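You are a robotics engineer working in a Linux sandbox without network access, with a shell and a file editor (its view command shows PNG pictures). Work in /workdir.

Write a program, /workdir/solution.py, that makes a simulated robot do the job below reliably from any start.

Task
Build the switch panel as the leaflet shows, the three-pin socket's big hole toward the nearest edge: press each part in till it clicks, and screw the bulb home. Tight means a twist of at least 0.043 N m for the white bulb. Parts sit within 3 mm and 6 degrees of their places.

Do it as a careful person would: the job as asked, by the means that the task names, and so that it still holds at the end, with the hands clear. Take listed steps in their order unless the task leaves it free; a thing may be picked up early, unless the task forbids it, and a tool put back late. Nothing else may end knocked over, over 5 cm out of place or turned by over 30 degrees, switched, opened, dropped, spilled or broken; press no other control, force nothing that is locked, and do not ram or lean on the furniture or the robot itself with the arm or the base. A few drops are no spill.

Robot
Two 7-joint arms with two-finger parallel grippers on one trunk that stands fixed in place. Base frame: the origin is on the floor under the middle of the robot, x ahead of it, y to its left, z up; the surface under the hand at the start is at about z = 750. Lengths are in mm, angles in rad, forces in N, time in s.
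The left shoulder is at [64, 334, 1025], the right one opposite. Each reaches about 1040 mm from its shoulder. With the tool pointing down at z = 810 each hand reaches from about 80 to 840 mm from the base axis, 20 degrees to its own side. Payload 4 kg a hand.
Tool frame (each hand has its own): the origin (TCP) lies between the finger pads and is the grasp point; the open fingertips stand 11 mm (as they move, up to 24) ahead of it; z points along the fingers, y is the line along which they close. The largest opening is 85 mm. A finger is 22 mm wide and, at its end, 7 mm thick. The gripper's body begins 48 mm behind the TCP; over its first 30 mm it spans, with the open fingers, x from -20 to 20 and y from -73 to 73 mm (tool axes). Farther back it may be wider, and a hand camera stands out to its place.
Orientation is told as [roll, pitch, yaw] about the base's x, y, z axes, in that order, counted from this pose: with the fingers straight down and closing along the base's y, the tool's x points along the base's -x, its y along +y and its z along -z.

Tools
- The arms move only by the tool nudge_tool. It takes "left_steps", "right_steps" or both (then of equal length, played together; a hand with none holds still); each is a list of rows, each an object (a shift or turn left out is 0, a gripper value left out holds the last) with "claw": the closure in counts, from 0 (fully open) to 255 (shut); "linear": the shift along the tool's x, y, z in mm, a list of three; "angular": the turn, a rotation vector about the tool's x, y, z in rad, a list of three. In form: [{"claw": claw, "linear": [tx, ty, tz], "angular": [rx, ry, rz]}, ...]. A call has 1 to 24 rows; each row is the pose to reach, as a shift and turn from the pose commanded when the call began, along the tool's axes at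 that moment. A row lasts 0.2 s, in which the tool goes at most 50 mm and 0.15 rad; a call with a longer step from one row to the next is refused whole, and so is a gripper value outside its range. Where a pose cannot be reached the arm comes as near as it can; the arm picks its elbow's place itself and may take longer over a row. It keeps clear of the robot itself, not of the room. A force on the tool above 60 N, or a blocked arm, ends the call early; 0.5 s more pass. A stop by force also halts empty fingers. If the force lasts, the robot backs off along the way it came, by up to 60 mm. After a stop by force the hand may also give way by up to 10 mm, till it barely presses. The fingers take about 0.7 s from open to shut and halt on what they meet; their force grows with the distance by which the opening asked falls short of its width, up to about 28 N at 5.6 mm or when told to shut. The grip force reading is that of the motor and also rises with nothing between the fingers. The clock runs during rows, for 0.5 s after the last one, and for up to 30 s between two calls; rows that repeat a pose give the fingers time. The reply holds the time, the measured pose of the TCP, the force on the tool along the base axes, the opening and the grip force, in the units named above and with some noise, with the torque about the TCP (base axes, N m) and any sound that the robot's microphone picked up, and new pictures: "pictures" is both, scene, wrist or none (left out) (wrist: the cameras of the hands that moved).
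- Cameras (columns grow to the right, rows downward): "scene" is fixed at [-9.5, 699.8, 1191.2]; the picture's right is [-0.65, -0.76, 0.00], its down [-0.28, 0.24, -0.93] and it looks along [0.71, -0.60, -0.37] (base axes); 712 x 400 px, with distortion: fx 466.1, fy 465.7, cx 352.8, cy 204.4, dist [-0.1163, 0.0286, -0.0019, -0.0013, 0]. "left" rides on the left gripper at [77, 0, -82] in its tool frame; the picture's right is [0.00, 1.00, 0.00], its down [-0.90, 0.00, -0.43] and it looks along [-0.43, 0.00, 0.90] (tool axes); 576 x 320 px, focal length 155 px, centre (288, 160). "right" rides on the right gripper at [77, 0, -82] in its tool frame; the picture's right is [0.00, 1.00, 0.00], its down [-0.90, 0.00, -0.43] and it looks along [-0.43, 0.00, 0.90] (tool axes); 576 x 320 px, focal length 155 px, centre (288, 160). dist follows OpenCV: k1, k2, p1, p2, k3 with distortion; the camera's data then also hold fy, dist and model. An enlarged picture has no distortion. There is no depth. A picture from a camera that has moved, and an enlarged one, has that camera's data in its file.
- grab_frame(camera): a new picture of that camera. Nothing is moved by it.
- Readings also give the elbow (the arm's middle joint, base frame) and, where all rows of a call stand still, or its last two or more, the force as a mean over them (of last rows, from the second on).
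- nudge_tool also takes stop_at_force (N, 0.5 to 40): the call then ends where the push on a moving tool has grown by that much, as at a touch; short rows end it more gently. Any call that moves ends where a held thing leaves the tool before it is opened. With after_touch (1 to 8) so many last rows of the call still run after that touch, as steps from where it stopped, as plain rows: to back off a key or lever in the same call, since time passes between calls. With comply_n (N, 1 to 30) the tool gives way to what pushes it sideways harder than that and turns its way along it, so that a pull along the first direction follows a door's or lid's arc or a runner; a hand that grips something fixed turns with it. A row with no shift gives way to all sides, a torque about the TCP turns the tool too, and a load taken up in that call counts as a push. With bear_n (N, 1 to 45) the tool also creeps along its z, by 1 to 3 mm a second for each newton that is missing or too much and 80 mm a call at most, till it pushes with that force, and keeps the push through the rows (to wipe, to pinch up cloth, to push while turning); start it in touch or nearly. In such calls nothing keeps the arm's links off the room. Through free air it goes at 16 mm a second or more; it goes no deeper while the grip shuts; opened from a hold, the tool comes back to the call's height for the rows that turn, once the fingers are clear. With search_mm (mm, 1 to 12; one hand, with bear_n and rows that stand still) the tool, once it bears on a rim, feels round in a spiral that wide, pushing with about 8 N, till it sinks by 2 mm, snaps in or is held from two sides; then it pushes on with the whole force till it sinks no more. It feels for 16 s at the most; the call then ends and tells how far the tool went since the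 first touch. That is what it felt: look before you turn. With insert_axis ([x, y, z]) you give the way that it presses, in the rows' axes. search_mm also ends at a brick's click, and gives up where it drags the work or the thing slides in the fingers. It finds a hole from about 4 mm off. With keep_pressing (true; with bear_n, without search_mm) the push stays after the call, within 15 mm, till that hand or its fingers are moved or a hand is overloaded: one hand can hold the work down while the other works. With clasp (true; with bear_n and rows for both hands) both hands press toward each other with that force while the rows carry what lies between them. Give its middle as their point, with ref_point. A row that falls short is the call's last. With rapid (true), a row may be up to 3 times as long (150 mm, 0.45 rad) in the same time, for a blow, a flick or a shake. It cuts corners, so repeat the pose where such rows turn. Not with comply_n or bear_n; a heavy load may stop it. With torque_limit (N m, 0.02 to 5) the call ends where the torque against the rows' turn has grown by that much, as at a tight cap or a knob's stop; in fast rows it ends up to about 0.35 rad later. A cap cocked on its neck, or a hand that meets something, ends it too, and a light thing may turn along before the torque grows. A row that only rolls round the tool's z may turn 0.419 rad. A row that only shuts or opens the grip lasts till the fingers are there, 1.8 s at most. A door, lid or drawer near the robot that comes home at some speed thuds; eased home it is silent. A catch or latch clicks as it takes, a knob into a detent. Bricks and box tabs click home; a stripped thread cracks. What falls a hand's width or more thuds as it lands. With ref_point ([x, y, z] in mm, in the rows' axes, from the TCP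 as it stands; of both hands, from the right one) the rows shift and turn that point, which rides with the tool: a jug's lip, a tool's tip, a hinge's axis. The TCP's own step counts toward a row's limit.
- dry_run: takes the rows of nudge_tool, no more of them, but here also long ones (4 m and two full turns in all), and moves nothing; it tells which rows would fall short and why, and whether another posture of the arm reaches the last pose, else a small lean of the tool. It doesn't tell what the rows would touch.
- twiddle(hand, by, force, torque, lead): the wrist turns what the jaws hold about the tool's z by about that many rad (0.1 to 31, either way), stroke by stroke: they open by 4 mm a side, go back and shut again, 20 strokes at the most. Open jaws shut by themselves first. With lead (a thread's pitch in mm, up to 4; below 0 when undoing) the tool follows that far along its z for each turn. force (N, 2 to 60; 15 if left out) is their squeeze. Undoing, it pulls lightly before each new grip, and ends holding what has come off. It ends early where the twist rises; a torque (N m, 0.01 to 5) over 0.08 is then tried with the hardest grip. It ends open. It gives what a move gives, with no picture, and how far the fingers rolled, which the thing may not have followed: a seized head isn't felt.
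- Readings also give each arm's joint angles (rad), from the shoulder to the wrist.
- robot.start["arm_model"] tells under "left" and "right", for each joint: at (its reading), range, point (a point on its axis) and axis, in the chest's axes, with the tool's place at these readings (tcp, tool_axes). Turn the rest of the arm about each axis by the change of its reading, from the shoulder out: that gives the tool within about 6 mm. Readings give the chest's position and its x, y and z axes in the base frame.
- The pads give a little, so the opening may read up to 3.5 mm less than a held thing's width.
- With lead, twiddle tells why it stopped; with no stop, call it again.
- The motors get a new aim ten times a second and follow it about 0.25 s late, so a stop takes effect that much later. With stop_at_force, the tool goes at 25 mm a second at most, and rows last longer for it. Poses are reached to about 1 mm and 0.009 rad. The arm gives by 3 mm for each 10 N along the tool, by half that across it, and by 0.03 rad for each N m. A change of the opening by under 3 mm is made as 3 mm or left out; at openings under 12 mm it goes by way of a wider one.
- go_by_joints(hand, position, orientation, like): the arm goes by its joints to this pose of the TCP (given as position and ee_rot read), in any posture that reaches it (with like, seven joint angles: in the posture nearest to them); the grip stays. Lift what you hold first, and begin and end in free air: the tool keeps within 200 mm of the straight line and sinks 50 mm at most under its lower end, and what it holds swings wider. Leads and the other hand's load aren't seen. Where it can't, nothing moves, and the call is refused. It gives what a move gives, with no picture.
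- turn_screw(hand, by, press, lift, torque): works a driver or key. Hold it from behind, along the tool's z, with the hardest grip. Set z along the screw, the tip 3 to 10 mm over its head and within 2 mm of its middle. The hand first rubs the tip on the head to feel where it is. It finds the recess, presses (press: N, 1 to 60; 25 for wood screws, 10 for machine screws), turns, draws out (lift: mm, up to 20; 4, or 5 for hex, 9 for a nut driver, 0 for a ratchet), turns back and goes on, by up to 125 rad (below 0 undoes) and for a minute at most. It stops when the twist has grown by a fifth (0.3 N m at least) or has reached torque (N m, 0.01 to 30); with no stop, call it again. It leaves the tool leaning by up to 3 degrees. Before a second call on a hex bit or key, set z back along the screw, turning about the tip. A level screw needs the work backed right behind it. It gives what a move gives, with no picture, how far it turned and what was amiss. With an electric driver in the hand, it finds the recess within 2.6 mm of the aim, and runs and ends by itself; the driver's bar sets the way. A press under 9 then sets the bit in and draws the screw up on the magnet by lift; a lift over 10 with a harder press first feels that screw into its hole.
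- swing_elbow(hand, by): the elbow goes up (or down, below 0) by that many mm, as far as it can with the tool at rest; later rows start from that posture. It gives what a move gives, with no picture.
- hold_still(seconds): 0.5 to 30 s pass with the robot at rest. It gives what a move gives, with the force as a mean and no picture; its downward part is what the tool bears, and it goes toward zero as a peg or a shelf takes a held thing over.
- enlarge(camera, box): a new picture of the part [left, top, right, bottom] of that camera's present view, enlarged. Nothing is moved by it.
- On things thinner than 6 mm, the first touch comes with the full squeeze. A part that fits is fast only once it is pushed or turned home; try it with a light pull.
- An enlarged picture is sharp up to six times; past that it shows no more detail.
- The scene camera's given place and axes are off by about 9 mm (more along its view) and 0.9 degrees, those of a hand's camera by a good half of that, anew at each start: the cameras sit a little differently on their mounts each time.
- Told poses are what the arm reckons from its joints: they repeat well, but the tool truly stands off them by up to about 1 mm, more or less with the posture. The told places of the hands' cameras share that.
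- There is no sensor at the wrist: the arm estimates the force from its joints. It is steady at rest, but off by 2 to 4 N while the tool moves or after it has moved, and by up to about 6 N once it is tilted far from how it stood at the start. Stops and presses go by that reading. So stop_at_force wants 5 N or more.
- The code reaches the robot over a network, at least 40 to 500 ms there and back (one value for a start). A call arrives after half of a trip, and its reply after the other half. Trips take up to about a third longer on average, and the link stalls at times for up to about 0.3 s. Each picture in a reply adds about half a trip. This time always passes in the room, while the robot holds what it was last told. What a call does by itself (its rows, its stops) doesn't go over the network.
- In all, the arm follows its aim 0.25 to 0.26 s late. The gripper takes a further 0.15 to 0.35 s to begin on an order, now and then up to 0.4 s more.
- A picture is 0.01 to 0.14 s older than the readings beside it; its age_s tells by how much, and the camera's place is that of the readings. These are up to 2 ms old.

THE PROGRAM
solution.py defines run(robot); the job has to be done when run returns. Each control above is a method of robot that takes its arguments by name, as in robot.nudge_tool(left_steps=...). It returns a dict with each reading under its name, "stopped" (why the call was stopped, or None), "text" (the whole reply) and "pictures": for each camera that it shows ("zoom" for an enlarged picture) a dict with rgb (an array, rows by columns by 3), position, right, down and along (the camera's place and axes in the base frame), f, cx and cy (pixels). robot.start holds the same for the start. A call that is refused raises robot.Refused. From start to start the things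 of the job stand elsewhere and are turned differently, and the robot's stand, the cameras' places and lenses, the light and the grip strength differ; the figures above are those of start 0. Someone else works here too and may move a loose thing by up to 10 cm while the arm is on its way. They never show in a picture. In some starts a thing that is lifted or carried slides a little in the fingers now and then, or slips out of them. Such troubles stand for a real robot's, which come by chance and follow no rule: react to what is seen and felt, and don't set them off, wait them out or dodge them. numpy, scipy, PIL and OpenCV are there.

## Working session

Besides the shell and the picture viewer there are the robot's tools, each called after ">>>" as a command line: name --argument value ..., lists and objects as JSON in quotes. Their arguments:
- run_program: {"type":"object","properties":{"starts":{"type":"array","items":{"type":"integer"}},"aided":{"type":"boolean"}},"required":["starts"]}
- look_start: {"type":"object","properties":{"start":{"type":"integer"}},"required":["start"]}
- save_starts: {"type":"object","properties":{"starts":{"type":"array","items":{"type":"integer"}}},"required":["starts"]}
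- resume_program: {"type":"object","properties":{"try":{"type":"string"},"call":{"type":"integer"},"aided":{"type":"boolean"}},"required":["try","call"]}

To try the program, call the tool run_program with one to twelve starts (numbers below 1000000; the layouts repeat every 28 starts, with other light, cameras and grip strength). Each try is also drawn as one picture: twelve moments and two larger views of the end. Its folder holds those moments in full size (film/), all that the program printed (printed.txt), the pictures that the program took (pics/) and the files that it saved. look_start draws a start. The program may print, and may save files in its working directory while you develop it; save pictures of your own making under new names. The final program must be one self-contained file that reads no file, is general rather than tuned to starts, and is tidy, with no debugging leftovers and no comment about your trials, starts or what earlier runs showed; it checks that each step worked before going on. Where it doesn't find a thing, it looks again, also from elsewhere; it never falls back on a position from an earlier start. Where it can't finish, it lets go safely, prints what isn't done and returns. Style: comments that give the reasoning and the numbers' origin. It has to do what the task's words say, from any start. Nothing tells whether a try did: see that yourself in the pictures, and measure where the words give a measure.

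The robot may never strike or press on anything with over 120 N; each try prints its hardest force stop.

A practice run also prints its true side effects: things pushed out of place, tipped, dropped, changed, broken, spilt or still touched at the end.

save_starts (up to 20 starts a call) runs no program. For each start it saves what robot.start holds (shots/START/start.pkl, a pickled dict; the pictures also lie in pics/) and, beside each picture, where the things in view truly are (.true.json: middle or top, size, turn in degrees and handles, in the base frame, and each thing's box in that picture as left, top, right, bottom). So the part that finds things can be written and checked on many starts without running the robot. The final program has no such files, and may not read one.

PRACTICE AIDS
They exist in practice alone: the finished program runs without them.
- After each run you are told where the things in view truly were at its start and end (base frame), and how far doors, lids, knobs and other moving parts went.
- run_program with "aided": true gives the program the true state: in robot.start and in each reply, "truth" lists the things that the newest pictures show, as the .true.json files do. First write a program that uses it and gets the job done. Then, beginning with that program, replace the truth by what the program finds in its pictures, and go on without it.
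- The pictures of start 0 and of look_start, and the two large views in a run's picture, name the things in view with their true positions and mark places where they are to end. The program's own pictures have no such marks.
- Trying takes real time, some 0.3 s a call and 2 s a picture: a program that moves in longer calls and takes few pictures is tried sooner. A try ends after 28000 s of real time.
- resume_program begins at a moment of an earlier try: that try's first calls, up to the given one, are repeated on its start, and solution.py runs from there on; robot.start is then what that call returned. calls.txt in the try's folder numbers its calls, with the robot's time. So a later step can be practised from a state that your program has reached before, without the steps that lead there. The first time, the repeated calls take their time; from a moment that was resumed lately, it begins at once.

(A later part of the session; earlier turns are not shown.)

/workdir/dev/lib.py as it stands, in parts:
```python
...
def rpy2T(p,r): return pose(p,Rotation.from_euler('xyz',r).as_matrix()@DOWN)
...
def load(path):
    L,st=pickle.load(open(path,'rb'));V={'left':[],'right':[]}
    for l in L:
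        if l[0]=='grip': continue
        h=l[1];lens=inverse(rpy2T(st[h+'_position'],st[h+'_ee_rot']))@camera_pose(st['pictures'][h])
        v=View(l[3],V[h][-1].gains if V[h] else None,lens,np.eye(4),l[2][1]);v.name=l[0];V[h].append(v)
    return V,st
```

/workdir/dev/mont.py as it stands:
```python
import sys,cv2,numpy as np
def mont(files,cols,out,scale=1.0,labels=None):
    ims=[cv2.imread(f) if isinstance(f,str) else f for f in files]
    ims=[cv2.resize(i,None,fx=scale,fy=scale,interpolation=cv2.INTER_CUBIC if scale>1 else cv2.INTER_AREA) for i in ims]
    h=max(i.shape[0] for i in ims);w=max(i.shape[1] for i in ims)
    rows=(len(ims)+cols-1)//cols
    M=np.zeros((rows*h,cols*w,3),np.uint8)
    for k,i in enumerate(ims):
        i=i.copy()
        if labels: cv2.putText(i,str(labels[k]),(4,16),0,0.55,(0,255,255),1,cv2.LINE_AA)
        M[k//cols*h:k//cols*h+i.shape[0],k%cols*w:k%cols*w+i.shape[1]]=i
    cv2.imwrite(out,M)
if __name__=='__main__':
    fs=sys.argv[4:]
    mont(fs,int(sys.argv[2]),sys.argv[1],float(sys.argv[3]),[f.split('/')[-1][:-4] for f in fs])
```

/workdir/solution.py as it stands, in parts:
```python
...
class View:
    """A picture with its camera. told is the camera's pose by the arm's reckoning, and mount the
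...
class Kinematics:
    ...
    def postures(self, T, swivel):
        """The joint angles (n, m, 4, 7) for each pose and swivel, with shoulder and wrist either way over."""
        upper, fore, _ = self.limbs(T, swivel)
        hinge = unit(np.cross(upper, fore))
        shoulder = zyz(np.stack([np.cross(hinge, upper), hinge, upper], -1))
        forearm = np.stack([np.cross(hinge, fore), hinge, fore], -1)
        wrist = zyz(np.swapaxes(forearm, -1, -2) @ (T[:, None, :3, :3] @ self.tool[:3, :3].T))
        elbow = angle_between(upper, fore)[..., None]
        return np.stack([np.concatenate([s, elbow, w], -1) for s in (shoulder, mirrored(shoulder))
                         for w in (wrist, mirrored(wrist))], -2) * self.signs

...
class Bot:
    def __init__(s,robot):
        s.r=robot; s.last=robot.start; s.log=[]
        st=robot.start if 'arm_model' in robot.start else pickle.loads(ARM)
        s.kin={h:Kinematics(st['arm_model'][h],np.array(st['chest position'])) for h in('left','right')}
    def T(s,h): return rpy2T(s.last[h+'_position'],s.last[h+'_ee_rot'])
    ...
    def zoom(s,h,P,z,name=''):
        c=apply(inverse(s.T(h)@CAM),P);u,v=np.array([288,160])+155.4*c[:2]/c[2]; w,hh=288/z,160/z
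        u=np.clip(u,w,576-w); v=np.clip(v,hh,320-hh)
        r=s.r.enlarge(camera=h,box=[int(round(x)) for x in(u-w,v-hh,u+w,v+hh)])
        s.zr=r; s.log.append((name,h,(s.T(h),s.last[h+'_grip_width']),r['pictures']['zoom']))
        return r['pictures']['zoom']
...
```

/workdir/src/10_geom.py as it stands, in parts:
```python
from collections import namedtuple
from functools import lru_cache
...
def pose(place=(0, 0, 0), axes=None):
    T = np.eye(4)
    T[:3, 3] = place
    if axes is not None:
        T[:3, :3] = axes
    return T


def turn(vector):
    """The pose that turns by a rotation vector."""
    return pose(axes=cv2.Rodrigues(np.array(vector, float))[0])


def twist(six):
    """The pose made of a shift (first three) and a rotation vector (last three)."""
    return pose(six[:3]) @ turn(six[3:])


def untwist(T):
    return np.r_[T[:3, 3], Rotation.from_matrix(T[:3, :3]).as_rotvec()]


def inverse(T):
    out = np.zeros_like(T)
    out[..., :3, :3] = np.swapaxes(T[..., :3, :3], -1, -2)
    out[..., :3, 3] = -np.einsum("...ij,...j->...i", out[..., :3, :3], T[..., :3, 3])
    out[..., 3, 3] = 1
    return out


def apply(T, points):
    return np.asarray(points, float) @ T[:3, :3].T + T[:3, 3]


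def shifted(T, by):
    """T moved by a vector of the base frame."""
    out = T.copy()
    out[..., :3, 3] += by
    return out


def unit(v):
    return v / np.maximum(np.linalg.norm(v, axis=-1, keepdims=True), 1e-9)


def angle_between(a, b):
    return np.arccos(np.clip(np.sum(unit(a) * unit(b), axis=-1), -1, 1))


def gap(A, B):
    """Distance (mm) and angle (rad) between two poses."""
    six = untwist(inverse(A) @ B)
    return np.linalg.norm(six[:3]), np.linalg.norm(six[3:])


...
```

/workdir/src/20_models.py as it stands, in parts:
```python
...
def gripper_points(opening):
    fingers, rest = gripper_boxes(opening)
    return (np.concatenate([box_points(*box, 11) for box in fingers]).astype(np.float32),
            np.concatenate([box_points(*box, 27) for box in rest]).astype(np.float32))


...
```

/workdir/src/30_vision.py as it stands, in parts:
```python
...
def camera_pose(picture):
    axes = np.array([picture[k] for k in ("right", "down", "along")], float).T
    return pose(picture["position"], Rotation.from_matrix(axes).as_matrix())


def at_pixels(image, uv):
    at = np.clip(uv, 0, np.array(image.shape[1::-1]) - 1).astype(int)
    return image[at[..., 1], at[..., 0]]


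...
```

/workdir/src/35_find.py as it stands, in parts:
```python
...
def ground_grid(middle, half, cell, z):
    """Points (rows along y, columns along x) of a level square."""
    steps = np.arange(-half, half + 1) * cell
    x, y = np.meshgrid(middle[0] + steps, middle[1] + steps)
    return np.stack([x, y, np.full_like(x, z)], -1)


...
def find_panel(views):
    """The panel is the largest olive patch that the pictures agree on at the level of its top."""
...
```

```bash
cd /workdir && cp src/40_kin.py dev/kin_old.py && cat > src/40_kin.py <<'E'


# ----------------------------------------------------------------------------------------------
# What an arm can reach
# ----------------------------------------------------------------------------------------------

DOWN = np.diag([-1.0, 1.0, -1.0])   # the tool's axes at roll, pitch and yaw 0


class Kinematics:
    """With all joints at 0 the arm points straight up and its axes are z, y, z, y, z, y, z in turn.
    They miss each other by 12 mm at most, so a ball shoulder and a ball wrist, with the elbow straight
    up between them, are model enough for choosing poses; the robot itself finds the exact postures."""

    def __init__(self, model, chest):
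        points, axes = np.array(model["point"]) + chest, unit(np.array(model["axis"]))
        tool = pose(np.array(model["tcp"]) + chest, np.array(model["tool_axes"]).T)
        for j, reading in enumerate(model["at"]):
            back = pose(points[j]) @ turn(-axes[j] * reading) @ pose(-points[j])
            points[j + 1:], axes[j + 1:], tool = apply(back, points[j + 1:]), axes[j + 1:] @ back[:3, :3].T, back @ tool
        self.tool_axes, self.signs = tool[:3, :3], np.sign(axes.sum(1))[4:]
        self.limits = np.array(model["range"])[4:, 1]
        self.shoulder = np.r_[points[0, :2], points[1, 2]]
        self.upper, self.fore = points[3, 2] - points[1, 2], points[5, 2] - points[3, 2]
        self.hand = tool[2, 3] - points[5, 2]

    def wrist(self, tools):
        """For tool poses: the wrist's place, its distance from the shoulder, and its three joint angles."""
        place = tools[:, :3, 3] - self.hand * tools[:, :3, 2]
        span, out = np.linalg.norm(place - self.shoulder, axis=1), unit(place - self.shoulder)
        cosine = np.clip((self.fore ** 2 + span ** 2 - self.upper ** 2) / (2 * self.fore * span), -1, 1)[:, None]
        hinge = unit(np.cross(Z, out))
        fore = cosine * out - np.sqrt(1 - cosine ** 2) * np.cross(out, hinge)
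        R = np.stack([np.cross(hinge, fore), hinge, fore], 1) @ tools[:, :3, :3] @ self.tool_axes.T
        angles = np.c_[np.arctan2(R[:, 1, 2], R[:, 0, 2]), np.arccos(np.clip(R[:, 2, 2], -1, 1)),
                       np.arctan2(R[:, 2, 1], -R[:, 2, 0])]
        return place, span, angles * self.signs

    def strain(self, tools):
        """0 for tool poses that are reached with ease, up to 1 near a limit, inf beyond."""
        place, span, angles = self.wrist(tools)
        swing, bend, roll = np.abs(angles).T
        # Each term is a margin in units of a comfortable one. Stretched out, or with the wrist straight,
        # small moves of the tool take large ones of the joints. The last two keep the wrist off the
        # trunk and off the other arm where that is parked.
        least = np.min([(self.upper + self.fore - 9 - span) / 50, (span - 275) / 60,
                        (self.limits[1] - 0.1 - bend) / 0.3, (bend - 0.2) / 0.35,
                        (2.2 - swing) / 0.8, (self.limits[2] - 0.2 - roll) / 0.4,
                        (place[:, 0] - 190) / 100, (place[:, 1] * np.sign(self.shoulder[1]) + 200) / 120], axis=0)
        return np.where(least > 0, (1 - np.minimum(least, 1)) ** 2, np.inf)

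    def path(self, start, goal, roll):
        """Poses along a straight line. The tool tips over by the shortest way, but rolls about its own
        axis whichever way round keeps the last joint, now at the angle roll, farthest from its limit."""
        share = np.linspace(0, 1, 200)[:, None]
        tipping = unit(np.cross(start[:3, 2], goal[:3, 2])) * angle_between(start[:3, 2], goal[:3, 2])
        rest = untwist(inverse(turn(tipping) @ start) @ goal)[5]
        paths = np.tile(np.eye(4), (3, len(share), 1, 1))
        for path, rolling in zip(paths, (rest, rest - 2 * np.pi, rest + 2 * np.pi)):
            path[:, :3, 3] = start[:3, 3] * (1 - share) + goal[:3, 3] * share
            path[:, :3, :3] = (Rotation.from_rotvec(share * tipping).as_matrix() @ start[:3, :3]
                               @ Rotation.from_rotvec(share * Z * rolling).as_matrix())
        rolls = np.unwrap([self.wrist(path)[2][:, 2] for path in paths])
        return paths[np.argmin(np.abs(roll + rolls[:, -1] - rolls[:, 0]))]
E
cat > src/45_room.py <<'E'


# ----------------------------------------------------------------------------------------------
# What stands in the way
# ----------------------------------------------------------------------------------------------

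CELL = 2.0
GROUND = ground_grid((650, 0), 450, CELL, TABLE)[:, 175:-175]   # x from 100 to 1200, y within 900


def cells(points):
    """The columns and rows of GROUND under some points."""
    return (points[..., :2] - GROUND[0, 0, :2].astype(points.dtype)) / CELL


class Heights:
    """How high the clutter and some known things stand over each cell of the ground. As nothing overhangs
    in such a map, a hand that is clear at a pose is also clear on its way straight up from there."""

    def __init__(self, clutter, things):
        top = clutter.copy()
        for solids, T in things:
            for points in (apply(T, solid.points) for solid in solids if not solid.mark):
                outline = cv2.convexHull(np.round(cells(points)).astype(np.int32))
                x, y, width, length = cv2.boundingRect(np.maximum(outline, 0))
                patch = top[y:y + length, x:x + width]
                if patch.size:
                    sheet = cv2.fillConvexPoly(np.zeros_like(patch), outline - np.int32((x, y)), float(points[:, 2].max()))
                    np.maximum(patch, sheet, out=patch)
        self.top = top
        # The fingers get 2 mm of room on all sides. The rest gets 16, as it is tested at coarser points.
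        self.near, self.wide = cv2.dilate(top, np.ones((3, 3))), cv2.dilate(top, np.ones((17, 17)))

    def over(self, heights, tools, points):
        placed = points @ np.swapaxes(tools[:, :3, :3], 1, 2).astype(np.float32) + tools[:, None, :3, 3].astype(np.float32)
        return (placed[..., 2] - at_pixels(heights, cells(placed) + 0.5)).min(1)

    def clearance(self, tools, opening):
        """For tool poses: by how much the hand could sink before it touches. Its body keeps 5 mm off."""
        fingers, rest = gripper_points(round(opening))
        return np.minimum(self.over(self.near, tools, fingers), self.over(self.wide, tools, rest) - 5)
E
cat > src/50_arm.py <<'E'


# ----------------------------------------------------------------------------------------------
# Moving an arm
# ----------------------------------------------------------------------------------------------

class Trouble(Exception):
    """A step has not worked: things are no longer where they were thought to be."""


def leaning(place, lean, yaw=np.pi):
    """A tool pose whose fingers point off straight down by a level vector (rad). With yaw pi the camera
    is on the far side and the last joint in the middle of its range."""
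    return pose(place) @ turn((lean[1], -lean[0], 0)) @ turn(Z * yaw) @ pose(axes=DOWN)


class Arm:
    def __init__(self, robot, name):
        start = robot.start
        self.robot, self.name = robot, name
        self.kinematics = Kinematics(start["arm_model"][name], start["chest position"])
        self.side = np.sign(self.kinematics.shoulder[1])
        self.clicks = 0
        self.read(start)
        picture = start["pictures"][name]
        self.lens = inverse(self.pose) @ camera_pose(picture)
        self.f, self.size = picture["f"], np.array(picture["rgb"].shape[1::-1])
        self.mount, self.gains = np.eye(4), None
        self.parking, self.parked_joints = leaning((360, 480 * self.side, 1070), (0.17, 0)), None

    def read(self, reply):
        place, angles, self.joints, self.opening = (
            reply[f"{self.name}_{key}"] for key in ("position", "ee_rot", "joint angles", "grip_width"))
        self.pose = pose(place, Rotation.from_euler("xyz", angles).as_matrix() @ DOWN)
        self.clicks += len(re.findall(r"heard.*(?:snap|click)", reply["text"]))
        self.text = reply["text"]
        return reply["stopped"]

    def rows(self, poses, closure=None, **options):
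        """One call through some poses. Gives why it was stopped, if it was. The rows are counted from where
        the tool stands rather than from where it was sent, so that each call makes up for the last one's error."""
        grip = {} if closure is None else {"claw": closure}
        steps = [dict(linear=six[:3].tolist(), angular=six[3:].tolist(), **grip)
                 for six in (untwist(inverse(self.pose) @ T) for T in poses)]
        return self.read(self.robot.nudge_tool(**{self.name + "_steps": steps}, **options))

    def line(self, goal, step, closure=None, **options):
        """A short straight move in rows of at most step mm; the last is repeated to let the arm settle."""
        six = untwist(inverse(self.pose) @ goal)
        count = int(min(max(np.linalg.norm(six[:3]) / step, np.linalg.norm(six[3:]) / 0.12), 22)) + 1
        return self.rows([self.pose @ twist(six * min(k / count, 1)) for k in range(1, count + 2)], closure, **options)

    def grip(self, closure):
        self.read(self.robot.nudge_tool(**{self.name + "_steps": [{"claw": closure}]}))

    def travel(self, goal, heights, closure=None, load=None):
        """Go to a pose over all that is in the way, with a load (points in the tool's frame) if there is one.
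        The way is no higher than need be, so that a part that slips out doesn't fall far."""
        for _ in range(3):
            path = self.kinematics.path(self.pose, goal, self.joints[6])
            room = np.minimum(heights.clearance(path, self.opening), heights.clearance(path, 85))
            if load is not None:
                room = np.minimum(room, heights.over(heights.wide, path, load))
            lift = ndimage.uniform_filter1d(ndimage.maximum_filter1d(np.maximum(25 - room, 0), 41), 21)
            rise, fall = np.linspace(0, lift[0], 60), np.linspace(lift[-1], 0, 60)
            path = np.concatenate([path[[0] * 60], path, path[[-1] * 60]])
            path[:, 2, 3] += np.r_[rise, lift, fall]
            self.follow(path, closure)
            distance, angle = gap(self.pose, goal)
            if distance < 8 and angle < 0.06:
                return
        raise Trouble(f"the {self.name} arm fell short of a pose")

    def follow(self, path, closure):
        # The rows share the way evenly, each under the 50 mm and 0.15 rad that a row may have.
        turns = Rotation.from_matrix(np.swapaxes(path[:-1, :3, :3], 1, 2) @ path[1:, :3, :3]).magnitude()
        done = np.r_[0, np.cumsum(np.maximum(np.linalg.norm(np.diff(path[:, :3, 3], axis=0), axis=1) / 40, turns / 0.115))]
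        marks = np.searchsorted(done, np.linspace(0, done[-1], int(done[-1]) + 2)[1:])
        poses = list(path[marks]) + [path[-1]]
        for first in range(0, len(poses), 24):
            distance, angle = gap(self.pose, poses[first])
            if distance > 49.5 or angle > 0.149:
                return   # it has fallen behind
            stopped = self.rows(poses[first:first + 24], closure)
            if stopped:
                raise Trouble(f"the {self.name} arm was stopped on its way: {stopped}")

    def park(self, heights):
        """Go out of the other arm's way. If the arm has wound itself up, it goes back by its joints."""
        if gap(self.pose, self.parking)[0] > 10:
            self.travel(self.parking, heights, 0)
        if self.parked_joints is None:
            self.parked_joints = self.joints

    def look(self, point, span):
        """A picture of about span mm round a point, as far as the camera sees it from here."""
        local = apply(inverse(self.pose @ self.lens @ self.mount), point)
        depth = max(local[2], 20)
        half = self.size / 2 * np.clip(span * self.f / depth / self.size[1], 1 / 6, 1)
        middle = np.clip(self.size / 2 + self.f * local[:2] / depth, half, self.size - half)
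        reply = self.robot.enlarge(camera=self.name, box=[round(v) for v in (*middle - half, *middle + half)])
        view = View(reply["pictures"]["zoom"], self.gains, self.lens, self.mount, self.opening)
        self.gains = view.gains
        return view
E
sed -i 's/^from collections import namedtuple/import re\nfrom collections import namedtuple/' src/10_geom.py
cat > dev/e5.py <<'E'
import pickle,time
LOG=[]
_enl=None
def swivel(arm,reply):
    k=arm.kinematics;w=arm.pose[:3,3]-k.hand*arm.pose[:3,2];out=unit(w-k.shoulder);side=unit(np.cross(Z,out));e=np.array(reply[arm.name+'_elbow'])-k.shoulder
    return np.arctan2(e@side,e@np.cross(out,side))
_read=Arm.read
def read(s,r):
    s.reply=r;return _read(s,r)
Arm.read=read
_V=View.__init__
def vinit(s,picture,gains,lens,mount,opening):
    s.picture=picture;_V(s,picture,gains,lens,mount,opening)
View.__init__=vinit
def run(robot):
    np.set_printoptions(precision=2,suppress=True,linewidth=170)
    arms=[Arm(robot,'left'),Arm(robot,'right')]
    H=Heights(np.full(GROUND.shape[:2],TABLE+60,np.float32),[])
    def look(arm,p,span,name):
        v=arm.look(np.array(p,float),span);LOG.append((name,arm.name,(arm.pose,arm.opening),v.picture));return v
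    views=[];sw=[]
    arms[1].park(H)
    for arm in arms:
        for x,y,lean,aims in((360,480,.17,(370,560)),(685,400,.42,(720,880)),(685,60,.42,(720,880)),(370,60,.17,(370,560))):
            arm.travel(leaning((x,y*arm.side,1070),(lean,0)),H);sw.append(swivel(arm,arm.reply))
            views.append(look(arm,(x,y*arm.side,TABLE),1000,'wide'))
            views+=[look(arm,(a,min(y,370)*arm.side,TABLE),330,'tile') for a in aims]
        arm.park(H)
    P=find_panel(views)
    if P is None: print('NO PANEL')
    else:
      for arm in arms:
        for yaw in(np.pi-1.2,np.pi+1.2):
            T=leaning((0,0,0),0.3*unit((P[:3,3]-arm.kinematics.shoulder)[:2]),yaw);C=T@arm.lens
            T=shifted(T,P[:3,3]-C[:3,2]*230-C[:3,3])
            arm.travel(T,H);look(arm,P[:3,3],320,'calib');sw.append(swivel(arm,arm.reply))
        arm.park(H)
    pickle.dump((LOG,dict(robot.start)),open('log.pkl','wb'))
    print(np.array(sw),arms[1].reply['time'])
E
cat > dev/mk.sh <<'E'
cd /workdir; cat src/*.py "$@" > solution.py; python3 -m pyflakes solution.py 2>/dev/null | head; python3 -c "import ast;ast.parse(open('solution.py').read())"
E
sh dev/mk.sh dev/e5.py
cat > /tmp/t.py <<'E'
exec(open('/workdir/dev/lib.py').read())
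for n in range(0,28,3):
    st=pickle.load(open(f'shots/{n}/start.pkl','rb'))
    for h in('left','right'):
        k=Kinematics(st['arm_model'][h],st['chest position']);T=rpy2T(st[h+'_position'],st[h+'_ee_rot'])
        print(n,h,np.array(st[h+'_joint angles']),k.wrist(T[None])[2],k.strain(T[None]),k.strain(leaning((360,480*np.sign(k.shoulder[1]),1070),(0.17,0))[None]))
print(k.upper,k.fore,k.hand,k.signs,k.limits)
E
python3 /tmp/t.py
```

```text
0 left [ 0.73  0.43  1.16  1.43 -0.39  1.53 -2.73] [[-0.    1.45 -3.12]] [inf] [0.]
0 right [-0.1   0.33 -0.76  1.49  0.23  1.41  2.48] [[0.   1.39 2.7 ]] [0.38] [0.]
3 left [ 0.14  0.36 -0.54  1.35  0.18  1.48  2.48] [[-0.    1.47  2.64]] [0.21] [0.]
3 right [ 0.51  0.56  0.93  1.44 -0.45  1.37 -2.7 ] [[ 0.    1.28 -3.1 ]] [inf] [0.]
6 left [-0.19  0.52 -0.83  1.33  0.38  1.45  2.52] [[0.   1.39 2.84]] [0.91] [0.]
6 right [-0.53  0.6  -1.2   1.56  0.56  1.37  2.42] [[-0.    1.22  2.95]] [inf] [0.]
9 left [ 0.15  0.31 -0.43  1.48  0.13  1.38  2.55] [[-0.    1.37  2.67]] [0.29] [0.]
9 right [-0.39  0.57 -1.08  1.46  0.5   1.41  2.44] [[-0.   1.3  2.9]] [inf] [0.]
12 left [-0.    0.51 -0.59  1.31  0.28  1.41  2.57] [[0.   1.38 2.79]] [0.71] [0.]
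12 right [-0.44  0.52 -1.1   1.4   0.46  1.5   2.51] [[0.   1.4  2.92]] [inf] [0.]
15 left [-0.42  0.62 -1.2   1.42  0.57  1.49  2.38] [[-0.    1.34  2.89]] [inf] [0.]
15 right [-0.65  0.46 -1.48  1.51  0.46  1.58  2.32] [[0.   1.48 2.82]] [0.83] [0.]
18 left [ 0.22  0.33 -0.4   1.34  0.13  1.5   2.53] [[-0.    1.5   2.64]] [0.23] [0.]
18 right [-0.69  0.56 -1.36  1.49  0.55  1.53  2.48] [[-0.    1.38  3.02]] [inf] [0.]
21 left [-0.07  0.25 -0.61  1.47  0.14  1.47  2.61] [[-0.    1.46  2.75]] [0.53] [0.]
21 right [-0.45  0.55 -1.06  1.53  0.48  1.35  2.48] [[0.   1.24 2.93]] [inf] [0.]
24 left [ 0.05  0.24 -0.47  1.45  0.11  1.47  2.62] [[0.   1.47 2.73]] [0.48] [0.]
24 right [ 0.01  0.54 -0.62  1.31  0.31  1.39  2.53] [[0.   1.36 2.77]] [0.64] [0.]
27 left [ 0.18  0.35 -0.47  1.38  0.15  1.45  2.5 ] [[-0.    1.43  2.64]] [0.21] [0.]
27 right [-0.45  0.56 -1.1   1.48  0.5   1.41  2.47] [[0.   1.3  2.92]] [inf] [0.]
420.81857545153025 314.40553727015526 309.5000346130091 [-1.  1. -1.] [3.05 2.04 3.05]
```

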